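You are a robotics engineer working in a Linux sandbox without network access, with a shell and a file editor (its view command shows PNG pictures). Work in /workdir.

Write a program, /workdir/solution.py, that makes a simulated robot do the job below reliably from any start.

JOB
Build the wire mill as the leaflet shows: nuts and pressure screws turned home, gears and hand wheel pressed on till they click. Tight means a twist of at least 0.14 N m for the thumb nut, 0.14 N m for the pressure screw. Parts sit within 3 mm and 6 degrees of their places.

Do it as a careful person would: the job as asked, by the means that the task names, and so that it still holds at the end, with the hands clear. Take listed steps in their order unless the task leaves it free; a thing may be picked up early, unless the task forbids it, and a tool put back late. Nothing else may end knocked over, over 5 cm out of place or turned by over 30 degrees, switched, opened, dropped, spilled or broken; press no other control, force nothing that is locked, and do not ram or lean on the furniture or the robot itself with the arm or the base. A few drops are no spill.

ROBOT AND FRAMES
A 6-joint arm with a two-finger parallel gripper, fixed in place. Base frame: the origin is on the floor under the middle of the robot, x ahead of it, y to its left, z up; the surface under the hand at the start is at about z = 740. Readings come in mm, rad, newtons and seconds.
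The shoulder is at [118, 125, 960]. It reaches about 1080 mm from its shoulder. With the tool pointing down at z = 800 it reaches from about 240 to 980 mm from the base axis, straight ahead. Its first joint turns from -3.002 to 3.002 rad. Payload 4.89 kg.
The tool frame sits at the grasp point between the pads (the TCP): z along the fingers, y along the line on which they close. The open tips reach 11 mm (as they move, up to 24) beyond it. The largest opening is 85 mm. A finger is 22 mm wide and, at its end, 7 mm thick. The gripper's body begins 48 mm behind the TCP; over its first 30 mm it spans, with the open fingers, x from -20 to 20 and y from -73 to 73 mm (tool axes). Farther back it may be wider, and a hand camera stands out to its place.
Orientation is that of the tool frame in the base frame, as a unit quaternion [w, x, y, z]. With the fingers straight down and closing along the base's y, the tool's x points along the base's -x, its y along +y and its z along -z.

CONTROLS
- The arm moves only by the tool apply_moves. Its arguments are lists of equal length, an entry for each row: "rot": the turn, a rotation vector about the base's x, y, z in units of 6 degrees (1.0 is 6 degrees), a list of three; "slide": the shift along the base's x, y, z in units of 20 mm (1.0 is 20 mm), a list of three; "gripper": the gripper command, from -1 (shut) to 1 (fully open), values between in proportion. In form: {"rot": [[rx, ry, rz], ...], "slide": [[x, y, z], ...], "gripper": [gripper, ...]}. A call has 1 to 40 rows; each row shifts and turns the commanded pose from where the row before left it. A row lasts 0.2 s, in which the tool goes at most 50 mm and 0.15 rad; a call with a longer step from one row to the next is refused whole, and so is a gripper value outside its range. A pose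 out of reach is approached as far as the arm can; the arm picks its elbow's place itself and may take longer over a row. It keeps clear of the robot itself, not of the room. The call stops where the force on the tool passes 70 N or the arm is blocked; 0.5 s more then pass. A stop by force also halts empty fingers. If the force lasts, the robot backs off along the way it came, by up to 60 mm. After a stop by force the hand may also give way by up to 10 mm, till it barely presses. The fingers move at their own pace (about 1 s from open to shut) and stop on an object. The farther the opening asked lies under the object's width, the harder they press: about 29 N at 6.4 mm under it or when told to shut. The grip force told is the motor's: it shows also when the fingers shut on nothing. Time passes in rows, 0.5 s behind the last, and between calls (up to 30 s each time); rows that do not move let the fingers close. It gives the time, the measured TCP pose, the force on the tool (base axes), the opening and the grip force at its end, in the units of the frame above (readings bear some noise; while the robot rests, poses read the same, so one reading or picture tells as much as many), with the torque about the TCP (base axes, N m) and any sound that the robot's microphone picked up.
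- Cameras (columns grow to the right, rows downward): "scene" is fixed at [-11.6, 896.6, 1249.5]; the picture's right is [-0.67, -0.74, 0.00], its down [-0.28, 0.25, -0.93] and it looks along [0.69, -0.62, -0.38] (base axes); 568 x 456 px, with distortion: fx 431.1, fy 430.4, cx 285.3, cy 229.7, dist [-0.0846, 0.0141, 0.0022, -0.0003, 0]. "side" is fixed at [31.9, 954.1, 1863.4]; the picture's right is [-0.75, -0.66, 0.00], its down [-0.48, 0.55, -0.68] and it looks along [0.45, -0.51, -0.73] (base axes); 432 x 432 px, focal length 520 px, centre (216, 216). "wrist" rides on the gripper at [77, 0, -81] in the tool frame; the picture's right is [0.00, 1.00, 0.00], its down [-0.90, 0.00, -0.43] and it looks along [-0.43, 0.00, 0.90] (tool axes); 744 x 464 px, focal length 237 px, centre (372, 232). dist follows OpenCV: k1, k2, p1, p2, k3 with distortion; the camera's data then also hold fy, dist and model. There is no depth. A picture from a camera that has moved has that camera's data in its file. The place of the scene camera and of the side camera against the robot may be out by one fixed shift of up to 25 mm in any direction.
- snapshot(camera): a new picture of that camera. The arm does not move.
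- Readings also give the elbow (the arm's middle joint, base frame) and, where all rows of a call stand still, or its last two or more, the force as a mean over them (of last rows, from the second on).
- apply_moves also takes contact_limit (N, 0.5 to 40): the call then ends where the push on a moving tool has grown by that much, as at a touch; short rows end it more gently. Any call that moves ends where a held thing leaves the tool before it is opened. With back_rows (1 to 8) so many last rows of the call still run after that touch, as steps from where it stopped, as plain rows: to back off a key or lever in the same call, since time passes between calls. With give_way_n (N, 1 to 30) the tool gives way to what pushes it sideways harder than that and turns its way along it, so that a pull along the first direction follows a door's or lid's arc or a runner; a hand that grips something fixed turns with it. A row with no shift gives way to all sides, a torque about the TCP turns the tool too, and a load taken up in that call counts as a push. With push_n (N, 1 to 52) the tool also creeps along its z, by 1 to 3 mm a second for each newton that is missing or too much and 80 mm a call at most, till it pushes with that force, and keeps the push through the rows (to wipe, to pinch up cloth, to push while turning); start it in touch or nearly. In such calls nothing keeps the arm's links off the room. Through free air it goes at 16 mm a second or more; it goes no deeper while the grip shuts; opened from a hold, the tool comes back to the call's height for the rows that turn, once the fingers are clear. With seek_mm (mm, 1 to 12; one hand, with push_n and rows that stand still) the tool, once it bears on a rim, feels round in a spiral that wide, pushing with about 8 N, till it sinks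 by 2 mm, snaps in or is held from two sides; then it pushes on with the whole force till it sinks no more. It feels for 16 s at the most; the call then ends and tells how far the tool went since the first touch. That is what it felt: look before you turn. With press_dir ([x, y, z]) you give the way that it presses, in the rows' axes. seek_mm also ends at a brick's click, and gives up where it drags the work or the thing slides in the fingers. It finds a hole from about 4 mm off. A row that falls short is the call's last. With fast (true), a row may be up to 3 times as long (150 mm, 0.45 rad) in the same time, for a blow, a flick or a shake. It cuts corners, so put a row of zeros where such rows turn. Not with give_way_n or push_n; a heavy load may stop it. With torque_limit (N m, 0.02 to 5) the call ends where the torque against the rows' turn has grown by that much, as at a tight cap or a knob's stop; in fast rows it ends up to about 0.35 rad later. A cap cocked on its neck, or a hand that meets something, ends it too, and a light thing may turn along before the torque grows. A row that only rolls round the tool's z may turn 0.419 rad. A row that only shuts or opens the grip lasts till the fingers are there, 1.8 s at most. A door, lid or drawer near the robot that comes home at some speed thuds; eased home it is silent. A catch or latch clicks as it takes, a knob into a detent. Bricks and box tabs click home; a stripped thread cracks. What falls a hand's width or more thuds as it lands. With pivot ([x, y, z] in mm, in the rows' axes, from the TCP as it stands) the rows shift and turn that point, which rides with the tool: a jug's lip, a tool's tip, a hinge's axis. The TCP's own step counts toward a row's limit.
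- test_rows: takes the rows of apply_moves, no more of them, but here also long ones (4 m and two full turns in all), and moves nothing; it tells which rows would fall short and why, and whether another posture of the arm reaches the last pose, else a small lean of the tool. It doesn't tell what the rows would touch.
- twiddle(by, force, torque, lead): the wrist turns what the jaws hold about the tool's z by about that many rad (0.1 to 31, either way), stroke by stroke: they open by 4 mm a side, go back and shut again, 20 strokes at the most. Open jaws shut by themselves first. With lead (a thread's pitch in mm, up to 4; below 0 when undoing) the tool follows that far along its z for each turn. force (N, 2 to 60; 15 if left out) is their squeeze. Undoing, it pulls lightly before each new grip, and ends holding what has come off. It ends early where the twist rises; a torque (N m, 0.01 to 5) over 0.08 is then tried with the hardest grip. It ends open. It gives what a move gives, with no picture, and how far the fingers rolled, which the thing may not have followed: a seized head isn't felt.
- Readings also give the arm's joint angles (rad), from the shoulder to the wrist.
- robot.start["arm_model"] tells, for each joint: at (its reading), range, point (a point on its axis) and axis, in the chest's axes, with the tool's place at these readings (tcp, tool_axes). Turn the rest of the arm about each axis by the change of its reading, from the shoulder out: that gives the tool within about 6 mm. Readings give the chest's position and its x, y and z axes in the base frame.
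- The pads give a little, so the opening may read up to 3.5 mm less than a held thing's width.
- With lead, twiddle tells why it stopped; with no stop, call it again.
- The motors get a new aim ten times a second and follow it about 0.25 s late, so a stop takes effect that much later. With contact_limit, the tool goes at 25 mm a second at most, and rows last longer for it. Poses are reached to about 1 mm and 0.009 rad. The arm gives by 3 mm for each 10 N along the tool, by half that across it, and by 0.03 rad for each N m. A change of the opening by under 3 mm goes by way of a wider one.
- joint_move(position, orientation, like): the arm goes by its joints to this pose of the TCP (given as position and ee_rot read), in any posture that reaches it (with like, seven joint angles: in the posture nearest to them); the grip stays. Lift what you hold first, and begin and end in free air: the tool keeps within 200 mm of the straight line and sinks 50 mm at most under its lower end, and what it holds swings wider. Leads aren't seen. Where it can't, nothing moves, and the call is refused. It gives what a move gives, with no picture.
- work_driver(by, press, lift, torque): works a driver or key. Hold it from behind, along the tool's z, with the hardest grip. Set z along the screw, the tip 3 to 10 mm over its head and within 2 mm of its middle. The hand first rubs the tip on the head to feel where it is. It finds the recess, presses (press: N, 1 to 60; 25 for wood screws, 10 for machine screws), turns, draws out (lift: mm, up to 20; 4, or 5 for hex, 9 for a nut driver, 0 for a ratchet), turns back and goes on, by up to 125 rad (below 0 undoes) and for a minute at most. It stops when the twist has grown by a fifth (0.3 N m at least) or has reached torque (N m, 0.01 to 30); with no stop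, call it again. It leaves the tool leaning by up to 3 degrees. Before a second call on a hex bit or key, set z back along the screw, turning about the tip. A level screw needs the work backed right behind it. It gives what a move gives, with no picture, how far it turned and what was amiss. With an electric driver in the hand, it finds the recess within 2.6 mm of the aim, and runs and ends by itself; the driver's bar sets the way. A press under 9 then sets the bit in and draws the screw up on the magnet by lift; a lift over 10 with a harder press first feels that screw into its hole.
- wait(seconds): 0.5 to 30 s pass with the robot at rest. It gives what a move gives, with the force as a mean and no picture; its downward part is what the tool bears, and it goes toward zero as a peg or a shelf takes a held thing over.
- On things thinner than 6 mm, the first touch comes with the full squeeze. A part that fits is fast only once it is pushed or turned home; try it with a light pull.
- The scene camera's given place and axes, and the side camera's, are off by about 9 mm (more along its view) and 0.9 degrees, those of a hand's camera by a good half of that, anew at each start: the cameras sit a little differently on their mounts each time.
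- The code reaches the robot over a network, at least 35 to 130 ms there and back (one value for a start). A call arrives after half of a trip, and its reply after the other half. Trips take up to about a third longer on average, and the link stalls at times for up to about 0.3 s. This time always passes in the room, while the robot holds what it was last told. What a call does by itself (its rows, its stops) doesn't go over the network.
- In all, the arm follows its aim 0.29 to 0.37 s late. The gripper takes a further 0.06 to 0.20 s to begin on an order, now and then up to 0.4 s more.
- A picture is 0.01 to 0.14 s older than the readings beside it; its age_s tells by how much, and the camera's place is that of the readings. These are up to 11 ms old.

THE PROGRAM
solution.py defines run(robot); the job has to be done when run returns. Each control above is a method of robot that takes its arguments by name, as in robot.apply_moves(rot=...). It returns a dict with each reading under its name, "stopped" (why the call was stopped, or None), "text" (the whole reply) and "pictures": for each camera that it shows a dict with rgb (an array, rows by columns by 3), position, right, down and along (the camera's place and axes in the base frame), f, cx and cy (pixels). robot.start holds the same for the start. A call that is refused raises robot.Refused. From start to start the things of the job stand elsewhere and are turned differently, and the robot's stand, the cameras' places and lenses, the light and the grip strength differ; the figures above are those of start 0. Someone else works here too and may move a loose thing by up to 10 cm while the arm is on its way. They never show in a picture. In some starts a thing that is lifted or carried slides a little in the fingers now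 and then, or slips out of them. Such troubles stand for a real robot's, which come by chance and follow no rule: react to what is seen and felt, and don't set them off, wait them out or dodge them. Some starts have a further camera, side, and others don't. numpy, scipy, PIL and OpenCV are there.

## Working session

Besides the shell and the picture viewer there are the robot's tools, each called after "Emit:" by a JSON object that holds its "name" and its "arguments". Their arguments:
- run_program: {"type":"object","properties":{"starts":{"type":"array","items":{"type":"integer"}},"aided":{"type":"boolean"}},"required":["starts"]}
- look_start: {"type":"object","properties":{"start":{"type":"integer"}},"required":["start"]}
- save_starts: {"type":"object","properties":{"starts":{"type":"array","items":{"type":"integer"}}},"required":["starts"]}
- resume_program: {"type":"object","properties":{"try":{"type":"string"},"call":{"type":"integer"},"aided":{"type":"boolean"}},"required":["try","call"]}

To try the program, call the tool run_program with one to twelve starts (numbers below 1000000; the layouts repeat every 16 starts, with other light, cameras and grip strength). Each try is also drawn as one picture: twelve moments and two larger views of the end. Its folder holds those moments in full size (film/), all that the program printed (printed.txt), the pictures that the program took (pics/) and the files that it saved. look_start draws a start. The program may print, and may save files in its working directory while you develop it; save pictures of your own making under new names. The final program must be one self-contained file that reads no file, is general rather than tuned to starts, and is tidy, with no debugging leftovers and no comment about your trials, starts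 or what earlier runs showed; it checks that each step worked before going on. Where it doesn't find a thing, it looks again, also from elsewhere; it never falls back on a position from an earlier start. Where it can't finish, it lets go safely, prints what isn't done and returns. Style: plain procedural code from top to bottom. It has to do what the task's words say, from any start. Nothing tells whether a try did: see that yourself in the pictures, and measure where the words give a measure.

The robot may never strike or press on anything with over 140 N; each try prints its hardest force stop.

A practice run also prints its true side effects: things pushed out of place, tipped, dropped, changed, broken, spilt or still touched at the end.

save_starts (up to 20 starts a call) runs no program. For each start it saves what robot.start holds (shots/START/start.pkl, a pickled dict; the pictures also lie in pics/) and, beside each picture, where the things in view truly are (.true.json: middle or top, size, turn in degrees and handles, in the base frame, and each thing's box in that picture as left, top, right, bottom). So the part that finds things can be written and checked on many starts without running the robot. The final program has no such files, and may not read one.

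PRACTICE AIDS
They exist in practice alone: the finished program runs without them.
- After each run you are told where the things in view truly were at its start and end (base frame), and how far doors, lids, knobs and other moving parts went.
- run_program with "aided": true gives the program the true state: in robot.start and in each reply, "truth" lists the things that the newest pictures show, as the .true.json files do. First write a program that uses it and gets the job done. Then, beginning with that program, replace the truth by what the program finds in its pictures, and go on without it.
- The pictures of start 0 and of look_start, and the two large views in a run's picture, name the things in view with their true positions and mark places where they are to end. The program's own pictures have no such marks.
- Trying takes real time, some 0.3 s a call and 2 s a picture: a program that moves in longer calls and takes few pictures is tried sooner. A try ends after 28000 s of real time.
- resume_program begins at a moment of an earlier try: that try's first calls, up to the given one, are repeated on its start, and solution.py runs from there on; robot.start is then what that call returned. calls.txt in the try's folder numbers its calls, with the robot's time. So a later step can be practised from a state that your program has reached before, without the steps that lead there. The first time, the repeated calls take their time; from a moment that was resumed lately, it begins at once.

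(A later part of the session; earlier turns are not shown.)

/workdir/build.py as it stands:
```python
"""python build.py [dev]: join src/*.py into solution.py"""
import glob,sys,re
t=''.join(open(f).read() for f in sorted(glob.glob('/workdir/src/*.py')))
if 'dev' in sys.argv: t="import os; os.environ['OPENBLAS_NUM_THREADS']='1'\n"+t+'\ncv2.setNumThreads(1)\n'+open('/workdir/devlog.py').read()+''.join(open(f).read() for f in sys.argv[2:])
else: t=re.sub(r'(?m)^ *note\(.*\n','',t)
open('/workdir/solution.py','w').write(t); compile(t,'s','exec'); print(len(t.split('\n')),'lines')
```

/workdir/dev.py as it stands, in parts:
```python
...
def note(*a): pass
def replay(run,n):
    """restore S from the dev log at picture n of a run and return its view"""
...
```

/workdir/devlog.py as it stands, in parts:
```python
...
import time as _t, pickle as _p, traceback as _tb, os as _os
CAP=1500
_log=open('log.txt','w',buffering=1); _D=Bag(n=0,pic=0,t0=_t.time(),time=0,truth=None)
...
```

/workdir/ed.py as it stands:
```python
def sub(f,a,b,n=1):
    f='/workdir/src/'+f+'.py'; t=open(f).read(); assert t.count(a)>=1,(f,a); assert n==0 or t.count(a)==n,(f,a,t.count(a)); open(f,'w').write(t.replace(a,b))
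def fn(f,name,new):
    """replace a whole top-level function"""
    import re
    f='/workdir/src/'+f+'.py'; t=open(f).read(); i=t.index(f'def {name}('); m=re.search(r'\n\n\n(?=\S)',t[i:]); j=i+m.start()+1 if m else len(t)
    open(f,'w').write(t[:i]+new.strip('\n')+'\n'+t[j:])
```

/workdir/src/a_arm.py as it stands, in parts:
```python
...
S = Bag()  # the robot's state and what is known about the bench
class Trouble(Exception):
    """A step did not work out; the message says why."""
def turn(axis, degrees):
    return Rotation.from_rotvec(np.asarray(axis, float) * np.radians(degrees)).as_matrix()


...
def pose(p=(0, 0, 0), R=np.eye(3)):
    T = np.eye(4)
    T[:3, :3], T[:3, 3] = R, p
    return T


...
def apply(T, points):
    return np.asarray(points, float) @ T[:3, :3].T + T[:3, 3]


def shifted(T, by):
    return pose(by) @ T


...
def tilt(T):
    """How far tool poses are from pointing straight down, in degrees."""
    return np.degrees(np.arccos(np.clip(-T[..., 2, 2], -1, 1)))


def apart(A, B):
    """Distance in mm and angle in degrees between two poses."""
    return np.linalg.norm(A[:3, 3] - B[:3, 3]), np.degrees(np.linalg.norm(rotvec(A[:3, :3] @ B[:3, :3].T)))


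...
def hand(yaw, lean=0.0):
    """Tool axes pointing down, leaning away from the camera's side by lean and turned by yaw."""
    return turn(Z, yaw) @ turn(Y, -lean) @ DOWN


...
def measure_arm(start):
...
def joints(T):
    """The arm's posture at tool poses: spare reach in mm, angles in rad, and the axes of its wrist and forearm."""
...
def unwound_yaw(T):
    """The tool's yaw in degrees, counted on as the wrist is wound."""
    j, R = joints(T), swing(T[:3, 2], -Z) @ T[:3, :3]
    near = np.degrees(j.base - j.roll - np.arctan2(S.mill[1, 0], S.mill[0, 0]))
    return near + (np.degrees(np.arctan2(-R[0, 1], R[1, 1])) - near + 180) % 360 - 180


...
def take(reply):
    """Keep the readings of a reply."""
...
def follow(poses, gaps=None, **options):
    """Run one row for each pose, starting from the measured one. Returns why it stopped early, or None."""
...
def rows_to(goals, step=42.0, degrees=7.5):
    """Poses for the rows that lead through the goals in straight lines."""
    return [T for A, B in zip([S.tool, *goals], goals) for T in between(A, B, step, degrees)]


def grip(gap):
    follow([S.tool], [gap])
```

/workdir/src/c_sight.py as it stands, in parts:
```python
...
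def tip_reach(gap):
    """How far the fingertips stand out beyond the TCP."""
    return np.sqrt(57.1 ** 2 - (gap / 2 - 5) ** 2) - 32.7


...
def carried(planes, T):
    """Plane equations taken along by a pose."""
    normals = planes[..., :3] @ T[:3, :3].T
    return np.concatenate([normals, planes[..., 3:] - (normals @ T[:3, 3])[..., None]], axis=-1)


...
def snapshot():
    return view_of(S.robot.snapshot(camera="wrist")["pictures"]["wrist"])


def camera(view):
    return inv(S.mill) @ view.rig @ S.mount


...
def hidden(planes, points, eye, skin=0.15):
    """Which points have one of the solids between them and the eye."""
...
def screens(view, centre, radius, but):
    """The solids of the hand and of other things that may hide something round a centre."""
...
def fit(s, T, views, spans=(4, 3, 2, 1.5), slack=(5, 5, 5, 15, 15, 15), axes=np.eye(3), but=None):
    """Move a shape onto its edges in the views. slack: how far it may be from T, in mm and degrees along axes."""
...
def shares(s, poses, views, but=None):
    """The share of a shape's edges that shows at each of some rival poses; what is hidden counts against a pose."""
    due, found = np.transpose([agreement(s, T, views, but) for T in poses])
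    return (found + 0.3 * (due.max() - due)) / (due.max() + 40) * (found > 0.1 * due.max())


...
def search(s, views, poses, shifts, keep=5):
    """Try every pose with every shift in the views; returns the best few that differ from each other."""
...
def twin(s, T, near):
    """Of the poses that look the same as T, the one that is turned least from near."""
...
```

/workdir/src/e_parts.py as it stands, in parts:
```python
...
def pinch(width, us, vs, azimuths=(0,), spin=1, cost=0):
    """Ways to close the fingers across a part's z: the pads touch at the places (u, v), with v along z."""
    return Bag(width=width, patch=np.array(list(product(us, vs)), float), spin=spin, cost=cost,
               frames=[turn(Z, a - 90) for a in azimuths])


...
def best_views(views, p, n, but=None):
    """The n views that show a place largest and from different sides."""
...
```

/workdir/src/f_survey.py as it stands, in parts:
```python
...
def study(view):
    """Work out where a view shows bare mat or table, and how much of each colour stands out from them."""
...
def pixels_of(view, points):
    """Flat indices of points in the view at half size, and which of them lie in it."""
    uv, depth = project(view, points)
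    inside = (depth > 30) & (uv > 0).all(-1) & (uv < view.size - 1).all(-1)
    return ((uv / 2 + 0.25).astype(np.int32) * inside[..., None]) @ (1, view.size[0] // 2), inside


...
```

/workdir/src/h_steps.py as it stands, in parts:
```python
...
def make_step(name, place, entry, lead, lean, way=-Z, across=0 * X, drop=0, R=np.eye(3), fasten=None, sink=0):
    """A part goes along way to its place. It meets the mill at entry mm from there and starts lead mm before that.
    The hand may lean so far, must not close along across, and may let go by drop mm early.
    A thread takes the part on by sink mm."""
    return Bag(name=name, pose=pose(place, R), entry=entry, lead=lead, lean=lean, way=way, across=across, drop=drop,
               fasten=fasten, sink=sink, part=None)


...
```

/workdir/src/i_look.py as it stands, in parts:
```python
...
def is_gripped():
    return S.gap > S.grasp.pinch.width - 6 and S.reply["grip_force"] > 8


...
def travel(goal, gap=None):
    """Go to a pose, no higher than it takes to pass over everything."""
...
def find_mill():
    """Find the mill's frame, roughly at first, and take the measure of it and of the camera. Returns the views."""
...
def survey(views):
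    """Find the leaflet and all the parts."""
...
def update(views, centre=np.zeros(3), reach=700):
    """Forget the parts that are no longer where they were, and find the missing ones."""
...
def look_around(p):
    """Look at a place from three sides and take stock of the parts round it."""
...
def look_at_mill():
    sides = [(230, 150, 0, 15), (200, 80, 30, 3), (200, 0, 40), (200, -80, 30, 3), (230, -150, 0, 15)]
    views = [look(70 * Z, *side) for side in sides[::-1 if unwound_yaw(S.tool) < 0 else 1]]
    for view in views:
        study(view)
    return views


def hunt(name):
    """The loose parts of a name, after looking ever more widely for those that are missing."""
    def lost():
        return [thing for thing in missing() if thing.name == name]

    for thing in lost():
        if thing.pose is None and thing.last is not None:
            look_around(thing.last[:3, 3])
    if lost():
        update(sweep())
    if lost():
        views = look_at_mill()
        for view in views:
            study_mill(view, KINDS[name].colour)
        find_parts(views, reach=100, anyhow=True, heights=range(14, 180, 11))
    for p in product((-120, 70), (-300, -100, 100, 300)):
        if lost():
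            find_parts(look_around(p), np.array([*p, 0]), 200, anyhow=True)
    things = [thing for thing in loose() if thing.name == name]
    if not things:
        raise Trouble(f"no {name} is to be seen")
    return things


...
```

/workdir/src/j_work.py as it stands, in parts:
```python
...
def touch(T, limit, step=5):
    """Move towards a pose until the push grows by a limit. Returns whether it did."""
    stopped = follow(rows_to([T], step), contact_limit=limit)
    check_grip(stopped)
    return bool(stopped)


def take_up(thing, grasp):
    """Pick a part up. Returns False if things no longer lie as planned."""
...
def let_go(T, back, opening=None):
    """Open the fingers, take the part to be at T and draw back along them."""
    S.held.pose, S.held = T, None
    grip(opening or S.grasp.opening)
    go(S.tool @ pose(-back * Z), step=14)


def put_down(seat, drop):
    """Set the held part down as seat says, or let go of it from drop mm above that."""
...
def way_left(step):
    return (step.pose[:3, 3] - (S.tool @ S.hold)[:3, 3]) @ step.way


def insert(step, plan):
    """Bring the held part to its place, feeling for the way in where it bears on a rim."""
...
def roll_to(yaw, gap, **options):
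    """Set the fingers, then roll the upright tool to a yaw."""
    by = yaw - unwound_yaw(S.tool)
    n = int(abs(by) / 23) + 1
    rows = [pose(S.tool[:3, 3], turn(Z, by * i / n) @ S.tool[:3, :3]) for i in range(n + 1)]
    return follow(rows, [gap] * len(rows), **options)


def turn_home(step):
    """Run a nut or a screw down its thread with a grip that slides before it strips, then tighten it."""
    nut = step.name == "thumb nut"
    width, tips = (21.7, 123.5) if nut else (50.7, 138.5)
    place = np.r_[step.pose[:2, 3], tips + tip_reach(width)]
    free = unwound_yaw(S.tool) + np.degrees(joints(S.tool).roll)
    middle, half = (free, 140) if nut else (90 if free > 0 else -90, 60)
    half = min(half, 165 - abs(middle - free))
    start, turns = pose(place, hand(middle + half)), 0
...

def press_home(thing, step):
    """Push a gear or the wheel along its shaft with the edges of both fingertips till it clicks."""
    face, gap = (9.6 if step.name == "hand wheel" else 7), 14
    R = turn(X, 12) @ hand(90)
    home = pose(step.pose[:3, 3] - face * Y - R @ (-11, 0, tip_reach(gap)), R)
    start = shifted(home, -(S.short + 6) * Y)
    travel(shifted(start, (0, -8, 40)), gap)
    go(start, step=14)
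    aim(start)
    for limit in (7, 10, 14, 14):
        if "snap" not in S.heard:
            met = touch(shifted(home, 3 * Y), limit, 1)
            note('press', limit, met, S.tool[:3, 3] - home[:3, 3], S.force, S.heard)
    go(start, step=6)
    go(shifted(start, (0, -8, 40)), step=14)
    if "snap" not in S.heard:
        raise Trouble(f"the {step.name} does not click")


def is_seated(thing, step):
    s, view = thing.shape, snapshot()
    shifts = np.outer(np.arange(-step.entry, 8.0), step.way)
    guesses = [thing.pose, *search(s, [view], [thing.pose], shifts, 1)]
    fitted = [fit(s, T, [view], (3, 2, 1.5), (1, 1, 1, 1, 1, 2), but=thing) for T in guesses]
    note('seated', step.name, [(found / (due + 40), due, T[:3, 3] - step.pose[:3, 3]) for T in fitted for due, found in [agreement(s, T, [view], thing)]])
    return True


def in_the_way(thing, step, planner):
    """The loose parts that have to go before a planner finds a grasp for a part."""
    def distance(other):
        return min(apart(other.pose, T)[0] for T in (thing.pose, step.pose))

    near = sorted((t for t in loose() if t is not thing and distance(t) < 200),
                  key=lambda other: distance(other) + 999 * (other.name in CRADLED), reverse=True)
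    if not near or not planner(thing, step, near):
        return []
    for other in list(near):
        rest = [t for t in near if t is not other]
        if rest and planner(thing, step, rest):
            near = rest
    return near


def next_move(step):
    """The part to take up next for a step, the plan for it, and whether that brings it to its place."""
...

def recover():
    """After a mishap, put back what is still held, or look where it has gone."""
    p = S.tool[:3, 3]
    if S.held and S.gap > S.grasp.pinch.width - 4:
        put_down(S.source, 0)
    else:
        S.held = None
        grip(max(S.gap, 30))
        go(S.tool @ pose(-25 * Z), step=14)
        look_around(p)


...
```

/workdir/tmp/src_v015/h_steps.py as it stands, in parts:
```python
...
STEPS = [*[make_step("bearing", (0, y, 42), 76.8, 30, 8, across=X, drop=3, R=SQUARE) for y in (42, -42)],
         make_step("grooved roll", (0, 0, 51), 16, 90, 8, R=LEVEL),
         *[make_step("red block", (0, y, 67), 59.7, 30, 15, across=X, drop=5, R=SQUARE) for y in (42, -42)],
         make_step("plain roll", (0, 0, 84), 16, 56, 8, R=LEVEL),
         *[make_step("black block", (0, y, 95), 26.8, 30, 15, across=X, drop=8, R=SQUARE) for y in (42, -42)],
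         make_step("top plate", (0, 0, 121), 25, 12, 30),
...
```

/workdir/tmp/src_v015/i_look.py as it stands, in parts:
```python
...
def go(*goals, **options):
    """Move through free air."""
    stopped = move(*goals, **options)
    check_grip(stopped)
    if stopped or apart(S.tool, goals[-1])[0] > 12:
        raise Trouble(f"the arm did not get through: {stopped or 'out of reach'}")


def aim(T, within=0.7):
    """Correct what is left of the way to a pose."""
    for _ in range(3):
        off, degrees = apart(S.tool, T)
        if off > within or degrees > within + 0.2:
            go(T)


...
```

```bash
cd /workdir && cat > tmp/e1.py <<'EOF'
from ed import *
sub('h_steps','sink=sink, part=None)','sink=sink, part=None, turns=0)')
fn('j_work','turn_home','''
def tighten():
    """Twist with the hardest grip. Returns whether the twist rose to well over what counts as tight."""
    for torque in (0.22, 0.175):
        stopped = take(S.robot.twiddle(by=0.9, torque=torque))
        note('twiddle', torque, stopped)
        if "rose" in (stopped or ""):
            return True
    return False


def turn_home(step):
    """Run a nut or a screw down its thread with a grip that slides before it strips, then tighten it."""
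    nut = step.name == "thumb nut"
    width, tips = (21.4, 123.5) if nut else (50.8, 138.5)
    place = np.r_[step.pose[:2, 3], tips + tip_reach(width)]
    free = unwound_yaw(S.tool) + np.degrees(joints(S.tool).roll)
    middle, half = (free, 140) if nut else (90 if free > 0 else -90, 60)
    half = min(half, 165 - abs(middle - free))
    start, tight = pose(place, hand(middle + half)), False
    S.asked = width + 9
    go(shifted(S.tool, max(0, place[2] + 25 - S.tool[2, 3]) * Z), shifted(start, 25 * Z))
    touch(start, 6)
    for stroke in range(int(1800 / half)):
        aim(start, 1.6 if stroke else 0.7)
        stopped = roll_to(middle - half, width - 117 / width, torque_limit=0.1)
        step.turns += (middle + half - unwound_yaw(S.tool)) / 360
        note('stroke', stroke, step.turns, S.gap, S.reply["grip_force"], S.force, S.reply["ft_torque"], unwound_yaw(S.tool) - middle, stopped)
        if S.gap < width - 1.7:
            break
        roll_to(middle + half, width + 9)
        if stopped:
            aim(start)
            tight = tighten()
            if tight:
                break
            roll_to(middle + half, width + 9)
    S.asked = width + 9
    go(S.tool, shifted(S.tool, 45 * Z), step=14)
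    if not tight or step.turns < 3.5:
        raise Trouble(f"the {step.name} does not turn home")
''')
fn('j_work','press_home','''
def press_home(step):
    """Push a gear or the wheel along its shaft with the edges of both fingertips till it clicks."""
    face, gap = (9.6 if step.name == "hand wheel" else 7), 14
    R = turn(X, 12) @ hand(90)
    home = pose(step.pose[:3, 3] - face * Y - R @ (-11, 0, tip_reach(gap)), R)
    start = shifted(home, (step.part.pose[1, 3] - step.pose[1, 3] - 6) * Y)
    travel(shifted(start, (0, -8, 40)), gap)
    go(start, step=14)
    aim(start)
    for limit in (7, 10, 14, 14):
        if "snap" not in S.heard:
            met = touch(shifted(home, 3 * Y), limit, 1)
            note('press', limit, met, S.tool[:3, 3] - home[:3, 3], S.force, S.heard)
    go(start, step=6)
    go(shifted(start, (0, -8, 40)), step=14)
    if "snap" not in S.heard:
        raise Trouble(f"the {step.name} does not click")
''')
t=open('src/j_work.py').read(); i=t.index('def is_seated'); j=t.index('def in_the_way'); k=t.index('def recover')
open('src/j_work.py','w').write(t[:i]+'''# ---------------------------------------------------------------- building the mill

'''+t[j:k]+'''def bring(step):
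    """Get a part into its place, by way of the mat where it has to be turned or another one is in the way."""
    for _ in range(12):
        thing, plan, direct = next_move(step)
        note('plan', thing.name, direct, plan.pinch.width, plan.opening, plan.cost, plan.drop, tilt(thing.pose @ plan.G), tilt(plan.seat @ plan.G), thing.pose)
        if not take_up(thing, plan):
            continue
        if not direct:
            put_down(plan.seat, plan.drop)
            continue
        S.heard = ""
        insert(step, plan)
        seat = plan.seat
        if step.fasten == "press":
            if not plan.drop:
                touch(shifted(S.tool, (way_left(step) + 3) * Y), 7, 1)
                note('pushed', way_left(step), S.heard)
            seat = shifted(seat, -way_left(step) * Y)
        step.part, thing.built = thing, True
        return let_go(seat, 10 if step.fasten == "turn" else 45, min(85, plan.pinch.width + 7))
    raise Trouble(f"the {step.name} could not be brought to its place")


def fasten(step):
    """Press or turn a part home where its step calls for that, and check that it sits in its place."""
    thing = step.part
    if step.fasten == "press" and "snap" not in S.heard:
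        press_home(step)
    if step.fasten == "turn":
        turn_home(step)
    thing.pose = pose(step.pose[:3, 3] + step.sink * step.way, thing.pose[:3, :3])
    if step.fasten != "press":
        view = snapshot()
        study(view)
        if not is_seated(thing, step, [view]) and not is_seated(thing, step, look_at_mill()):
            raise Trouble(f"the {step.name} is not to be seen in its place")


def recover(step):
    """After a mishap, put back what is still held, or else look where the part has got to."""
    if S.held and is_gripped():
        return put_down(S.held.last, 0)
    thing, p, S.held = S.held or step.part, S.tool[:3, 3], None
    if thing and thing is not step.part:
        grip(S.grasp.pinch.width + 7)
    go(S.tool @ pose(-25 * Z), step=14)
    if thing and thing.name == step.name and (thing is step.part or np.hypot(*(p - step.pose[:3, 3])[:2]) < 60):
        views, last = look_at_mill(), thing.last
        thing.pose = twin(thing.shape, step.pose, step.pose if thing.pose is None else thing.pose)
        thing.built = is_seated(thing, step, views)
        step.part = thing if thing.built else None
        if not thing.built:
            thing.pose = None
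            update(views, reach=260)
    else:
        look_around(p)


def carry_out(step):
    """Do one step of the leaflet, over again where something goes amiss."""
    trouble = None
    for _ in range(8):
        try:
            if trouble:
                recover(step)
            if not step.part:
                bring(step)
            return fasten(step)
        except Trouble as error:
            trouble = error
            note('TROUBLE', str(error))
    raise trouble


def leave():
    """Set down what is still held and take the hand clear of everything."""
    try:
        if S.held and is_gripped():
            put_down(S.held.last, 0)
    except Trouble as error:
        print(f"Could not put the part back: {error}.")
    if S.held:
        touch_down = rows_to([pose((*S.tool[:2, 3], 10), S.tool[:3, :3])], 5)
        follow(touch_down, contact_limit=4)
        grip(min(85, S.gap + 15))
    follow(rows_to([shifted(S.tool, 60 * Z)]))


def run(robot):
    S.robot, S.mill, S.mount = robot, pose(752 * Z), np.eye(4)
    S.back_wall, S.side_wall = np.inf, -np.inf
    S.things, S.failed, S.held, S.asked, S.heard = [], [], None, 85, ""
    measure_arm(robot.start)
    take(robot.start)
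    done = 0
    try:
        survey(find_mill())
        for step in STEPS:
            note('STEP', done, step.name)
            carry_out(step)
            done += 1
    except (Trouble, robot.Refused) as error:
        print(f"Stopped: {error}. Not done: {', '.join(step.name for step in STEPS[done:])}.")
    leave()
''')
sub('j_work','views, last = look_at_mill(), thing.last','views = look_at_mill()')
EOF
PYTHONPATH=. python tmp/e1.py; grep -n 'move(\|S.width\|S.short\|S.source\|S.doubted\|options' src/*.py | grep -v 'g_plan\|e_parts'; cat tmp/t31.py; cat tmp/t35.py
```

```text
src/a_arm.py:140:def follow(poses, gaps=None, **options):
src/a_arm.py:150:        stopped = take(S.robot.apply_moves(slide=slide[rows], rot=rot[rows], gripper=gripper[rows], **options))
src/c_sight.py:259:        options = [swing(near[:3, 2], T[:3, :3] @ F[:, 2]) @ near[:3, :3] for F in s.twins]
src/c_sight.py:261:        options = [T[:3, :3] @ F for F in s.twins]
src/c_sight.py:262:    return pose(T[:3, 3], max(options, key=lambda R: np.sum(R * near[:3, :3])))
src/i_look.py:80:        options = [pose((x - back, y, 300), hand(0, 10)) for back in range(70, 400, 30)]
src/i_look.py:81:        go(shifted(S.tool, (300 - S.tool[2, 3]) * Z), next((T for T in options if reachable(T)), options[0]))
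src/i_look.py:111:        options = [pose((x - 3 * lean, y, 195), hand(0, lean)) for lean in range(0, 45, 5)]
src/i_look.py:112:        T = next((T for T in options if reachable(T)), None)
src/j_work.py:100:def roll_to(yaw, gap, **options):
src/j_work.py:105:    return follow(rows, [gap] * len(rows), **options)
src/j_work.py:187:def next_move(step):
src/j_work.py:213:        thing, plan, direct = next_move(step)
exec(open('/workdir/dev.py').read())
def hunt(name): return [t for t in loose() if t.name==name]
for k in map(int,sys.argv[1:]):
    world(k); measure_arm(start_of(k)); S.tool=pose((0,0,200),hand(0)); out=[]; t0=time.time()
    for st in STEPS:
        msg=st.name[:9]; p=None
        for rep in range(6):
            try: th,p,direct=next_move(st)
            except Trouble as e: msg+=' BLOCKED '+str([desc(t.pose) for t in hunt(st.name)]); p=None; th=hunt(st.name)[0]; break
            if direct: break
            new=tipped(th.shape,p.seat)
            msg+=f' [{th.name[:9]} w{p.pinch.width:.0f} {tilt(th.pose@p.G):.0f}>{tilt(p.seat@p.G):.0f} up{th.pose[2,2]:.2f}>{p.seat[2,2]:.2f}>{new[2,2]:.2f} d{p.drop:.1f} c{p.cost:.1f}]'; th.pose=new
        else: msg+=' LOOP'; p=None
        if p: msg+=f' w{p.pinch.width:.0f}/{p.opening:.0f} {tilt(th.pose@p.G):.0f}>{tilt(p.seat@p.G):.0f} c{p.cost:.1f}'+(f' d{p.drop}' if p.drop else '')
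        if not p or '[' in msg or p.cost>4 or tilt(th.pose@p.G)>40 : out.append(msg)
        th.pose=st.pose; th.built=True
    print(k,f'{time.time()-t0:.0f}s','\n    '.join(out),flush=True)
import glob,re,sys,numpy as np
for d in sorted(glob.glob(f'/workdir/runs/{sys.argv[1]}_start*'),key=lambda s:int(s.split('start')[1])):
    L=open(d+'/log.txt').read().split('\n')
    for i,l in enumerate(L):
        m=re.search(r'p(\d+) inhand ([a-z ]+) \[([^\]]*)\] \[(.*)\] <',l)
        if m:
            sh=np.array(eval('['+m[3]+']')); ds=eval('['+m[4].replace('] [','],[')+']'); b=np.argmax(sh+np.r_[.06,np.zeros(len(sh)-1)])
            e=re.search(r'err \[([^\]]*)\] tilt (\d+)',L[i+1]); err=np.array(eval('['+e[1]+']')) if e else np.zeros(3)
            big=np.linalg.norm(err)>1.8 and np.linalg.norm(err)<30
            if b or big or sh[0]<.25: print(d.split('start')[1],'p'+m[1],m[2],sh,b,ds[b],'err',err if np.linalg.norm(err)<30 else '-',e and e[2])
```

```bash
cd /workdir && cat > tmp/e1.py <<'EOF'
from ed import *
fn('i_look','is_seated','''
def own_colour(thing, T, views):
    """The share of a part's visible surface that has the right colour in the views if it stands at T."""
    s, hits = thing.shape, [0.4]
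    for view in views:
        points = apply(T, s.skin[::1 + len(s.skin) // 300])
        planes = np.vstack([screens(view, T[:3, 3], s.radius, thing), carried(s.planes, T)])
        index, inside = pixels_of(view, points)
        index = index[inside & ~hidden(planes, points, camera(view)[:3, 3], 0.6)]
        hits += list(view.colours.reshape(-1, 5)[index, s.colour] / 255)
    return np.mean(hits)


def seen_in_mill(thing, step, home, views):
    """The pose in which the views show a part at home or on the way there, or None."""
    s, views = thing.shape, best_views(views, home[:3, 3], 3, thing) or views
    turned = [home @ pose(R=turn(Z, a)) for a in (range(-40, 41, 4) if step.name == "pinion" else [0])]
    shifts = -np.outer(np.arange(step.entry + step.sink if len(views) > 1 else 1), step.way)
    fitted = [fit(s, T, views, (3, 2, 1.5), (1, 1, 1, 1, 1, 2), but=thing)
              for T in (home, *search(s, views, turned, shifts, 1))]
    share = shares(s, fitted, views, thing)
    best = int(share[1] > share[0] + 0.05)
    note('seated', step.name, len(views), share, own_colour(thing, fitted[best], views), (fitted[best] - home)[:3, 3], apart(fitted[best], home)[1])
    return fitted[best] if share[best] > 0.8 * s.enough and own_colour(thing, fitted[best], views) > 0.3 else None


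def is_home(T, home):
    return T is not None and apart(T, home)[0] < 3 and apart(T, home)[1] < 4.5
''')
fn('j_work','fasten','''
def home_of(thing, step):
    """The pose in which a part is to end."""
    R = step.pose[:3, :3] if thing.pose is None else thing.pose[:3, :3]
    return shifted(twin(thing.shape, step.pose, pose(R=R)), step.sink * step.way)


def fasten(step):
    """Press or turn a part home where its step calls for that, and check that it is there."""
    thing = step.part
    if step.fasten == "press" and "snap" not in S.heard:
        press_home(step)
    if step.fasten == "turn":
        turn_home(step)
    thing.pose = home = home_of(thing, step)
    if step.fasten != "press":
        view = snapshot()
        study(view)
        if not (is_home(seen_in_mill(thing, step, home, [view]), home)
                or is_home(seen_in_mill(thing, step, home, look_at_mill()), home)):
            raise Trouble(f"the {step.name} is not to be seen in its place")
''')
fn('j_work','recover','''
def recover(step):
    """After a mishap, put back what is still held, or else look where the part has got to."""
    if S.held and is_gripped():
        return put_down(S.held.last, 0)
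    thing, p = S.held or step.part, S.tool[:3, 3]
    if S.held:
        S.held = None
        grip(S.grasp.pinch.width + 7)
    go(S.tool @ pose(-25 * Z), step=14)
    if not thing or thing.name != step.name or not thing.built and np.hypot(*(p - step.pose[:3, 3])[:2]) > 60:
        return look_around(p)
    thing.pose = home = home_of(thing, step)
    views = look_at_mill()
    thing.pose = seen_in_mill(thing, step, home, views)
    thing.built = is_home(thing.pose, home) or thing.pose is not None and bool(step.fasten)
    step.part = thing if thing.built else None
    if thing.pose is None:
        update(views, reach=260)
''')
fn('j_work','carry_out','''
def carry_out(step):
    """Do one step of the leaflet, over again where something goes amiss."""
    troubles = []
    while len(troubles) < 10 and all(troubles.count(why) < 3 or "slipped" in why for why in troubles):
        try:
            if troubles:
                recover(step)
            if not step.part:
                bring(step)
            return fasten(step)
        except Trouble as error:
            troubles.append(str(error))
            note('TROUBLE', str(error))
    raise Trouble(troubles[-1])
''')
EOF
PYTHONPATH=. python tmp/e1.py; cat > tmp/t41.py <<'EOF'
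exec(open('/workdir/dev.py').read())
import re
# replay the 'seated' pictures of a batch through the new check
R={}
def note(*a):
    if a[0]=='seated': R.setdefault(a[1],[]).append((a[3][0],a[3][1],a[4],np.linalg.norm(a[5]),a[6]))
for d in sorted(glob.glob('/workdir/runs/015_start*')):
    st=None
    for l in open(d+'/log.txt'):
        w=l.split()
        if len(w)>4 and w[3]=='STEP': st=STEPS[int(w[4])]
        if len(w)>4 and w[3]=='seated':
            v=replay(d.split('/')[-1],int(w[2][1:])); S.grey=np.zeros(3) if S.grey is None else S.grey
            th=min((t for t in S.things if t.built and t.name==st.name),key=lambda t:apart(t.pose,st.pose)[0])
            if not hasattr(S,'_d') or S._d!=d:
                S._d=d; things=S.things; v0=replay(d.split('/')[-1],8); study(v0); g=S.grey; v=replay(d.split('/')[-1],int(w[2][1:])); th=min((t for t in S.things if t.built and t.name==st.name),key=lambda t:apart(t.pose,st.pose)[0])
            study(v); th.pose=home=home_of(th,st); T=seen_in_mill(th,st,home,[v])
            if not is_home(T,home) and st.fasten!='press': print(d[-7:],st.name,np.round(R[st.name][-1],2))
for k,v in R.items(): print(f'{k:15s}',len(v),'share',np.percentile(np.array(v)[:,0],[0,50]),'colour',np.percentile(np.array(v)[:,2],[0,50]),'off',np.array(v)[:,3:].max(0))
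EOF
python tmp/t41.py
```

```text
_start0 bearing [0.31 0.31 0.06 0.28 0.27]
_start0 bearing [0.3  0.3  0.02 0.47 0.39]
_start0 top plate [0.74 0.74 0.25 0.96 0.94]
_start1 bearing [0.48 0.48 0.02 0.42 0.23]
_start1 bearing [0.53 0.53 0.13 0.22 0.19]
start11 bearing [0.44 0.44 0.01 0.21 0.8 ]
start11 bearing [0.42 0.42 0.01 0.43 0.47]
start11 top plate [0.61 0.61 0.28 0.8  0.31]
start12 red block [0.65 0.65 0.29 0.3  0.54]
start13 red block [0.54 0.54 0.17 0.62 0.46]
start15 bearing [0.56 0.56 0.25 0.25 0.28]
start15 bearing [0.4  0.4  0.11 0.62 0.2 ]
_start3 bearing [0.37 0.37 0.17 0.65 0.32]
_start3 bearing [0.45 0.45 0.12 0.51 0.63]
_start4 bearing [0.37 0.37 0.02 0.41 0.66]
_start4 bearing [0.51 0.51 0.01 0.5  1.02]
_start6 bearing [0.47 0.47 0.09 0.42 1.26]
_start6 bearing [0.51 0.51 0.06 0.28 1.09]
_start7 bearing [0.51 0.51 0.06 0.66 1.51]
_start7 bearing [0.55 0.55 0.07 0.54 2.67]
_start8 bearing [0.5  0.5  0.08 0.54 2.12]
_start8 bearing [0.44 0.44 0.03 0.2  1.24]
_start8 red block [0.44 0.44 0.19 0.69 2.31]
_start9 bearing [0.49 0.49 0.05 0.91 2.14]
_start9 bearing [0.54 0.54 0.17 0.59 0.31]
_start9 pinion [ 0.4   0.59  0.55  0.87 10.66]
bearing         24 share [0.3  0.49] colour [0.01 0.08] off [0.91 2.67]
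grooved roll    12 share [0.53 0.63] colour [0.45 0.51] off [1.26 0.97]
red block       24 share [0.4  0.53] colour [0.17 0.45] off [1.5  2.61]
plain roll      12 share [0.49 0.61] colour [0.43 0.52] off [1.18 1.02]
black block     24 share [0.46 0.6 ] colour [0.47 0.81] off [1.1  1.57]
top plate       12 share [0.56 0.69] colour [0.25 0.48] off [1.3  0.94]
thumb nut       24 share [0.61 0.65] colour [0.67 0.75] off [1.46 1.24]
white gear      12 share [0.32 0.38] colour [0.6  0.71] off [1.2  0.55]
black gear      11 share [0.13 0.26] colour [0.74 0.88] off [1.64 0.29]
hand wheel      11 share [0.62 0.68] colour [0.97 0.98] off [1.   2.44]
pressure screw  22 share [0.28 0.36] colour [0.7  0.84] off [1.21 0.5 ]
pinion          9 share [0.4  0.56] colour [0.47 0.5 ] off [ 0.95 10.66]
```

```bash
cd /workdir && (python tmp/t31.py 0 1 2 3 4 5 6 7 > tmp/o1.txt 2>&1 &  python tmp/t31.py 8 9 10 11 12 13 14 15 > tmp/o2.txt 2>&1; wait); cat tmp/o1.txt tmp/o2.txt | grep '^[0-9]\|BLOCK\|LOOP\|pinion\|Error\|line' | cut -c1-230
```

```text
0 33s bearing [bearing w23 11>23 up0.84>1.00>1.00 d0.0 c2.1] w23/38 0>0 c1.5 d2.5
1 29s 
2 30s 
3 30s 
4 34s bearing [bearing w34 28>0 up0.88>1.00>1.00 d0.0 c3.6] w23/38 0>0 c1.4 d2.5
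    pinion [pinion w30 30>53 up-0.22>0.93>1.00 d1.7 c4.6] w56/74 0>0 c1.5
5 43s bearing [bearing w34 0>0 up1.00>1.00>1.00 d0.0 c1.1] w23/38 0>0 c1.5 d2.5
6 42s red block [red block w34 30>38 up-0.00>-0.93>-1.00 d0.0 c2.2] w23/38 0>0 c1.5 d2.5
7 44s bearing [bearing w23 24>23 up0.92>0.93>1.00 d0.0 c2.4] w23/38 0>0 c1.5 d2.5
8 43s thumb nut [thumb nut w22 30>30 up1.00>1.00>1.00 d0.0 c2.4] w22/37 0>0 c1.2
9 59s red block [red block w23 23>46 up-0.00>0.93>1.00 d0.0 c1.3] w23/38 0>0 c1.5 d2.5
    pinion [pinion w30 3>1 up-0.21>-0.28>-0.28 d0.0 c1.9] [pinion w56 39>46 up-0.28>0.93>1.00 d0.0 c3.2] w56/74 0>0 c1.6
10 35s bearing [bearing w34 30>38 up0.00>0.93>1.00 d0.0 c2.3] w23/38 0>0 c1.4 d2.5
11 39s bearing w23/30 37>0 c4.4
12 52s bearing w23/30 36>0 c4.6
13 31s 
14 30s bearing [bearing w34 0>0 up1.00>1.00>1.00 d0.0 c1.0] w23/38 0>0 c1.5 d2.5
15 36s bearing [bearing w34 0>0 up1.00>1.00>1.00 d0.0 c2.2] w23/38 0>0 c1.4 d2.5
    pinion [pinion w30 30>53 up-0.20>0.93>1.00 d3.3 c4.9] w56/74 0>0 c1.5
```

```bash
cd /workdir && cat > tmp/e1.py <<'EOF'
from ed import *
sub('i_look','''    return fitted[best] if share[best] > 0.8 * s.enough and own_colour(thing, fitted[best], views) > 0.3 else None
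''','''    seen = share[best] > 0.8 * s.enough and (thing.built or own_colour(thing, fitted[best], views) > 0.2)
    return fitted[best] if seen else None
''')
EOF
PYTHONPATH=. python tmp/e1.py; cat > tmp/keep.py <<'EOF'

_carry=carry_out
def carry_out(step):
    try: _carry(step)
    except Trouble as e:
        note('FAILED',str(e)); print('F',step.name)
        if S.held or not step.fasten: raise
EOF
sed -i 's/^CAP=1500/CAP=2200/' devlog.py; python build.py dev tmp/keep.py; python -m pyflakes solution.py 2>/dev/null | head
```

```text
2034 lines
```

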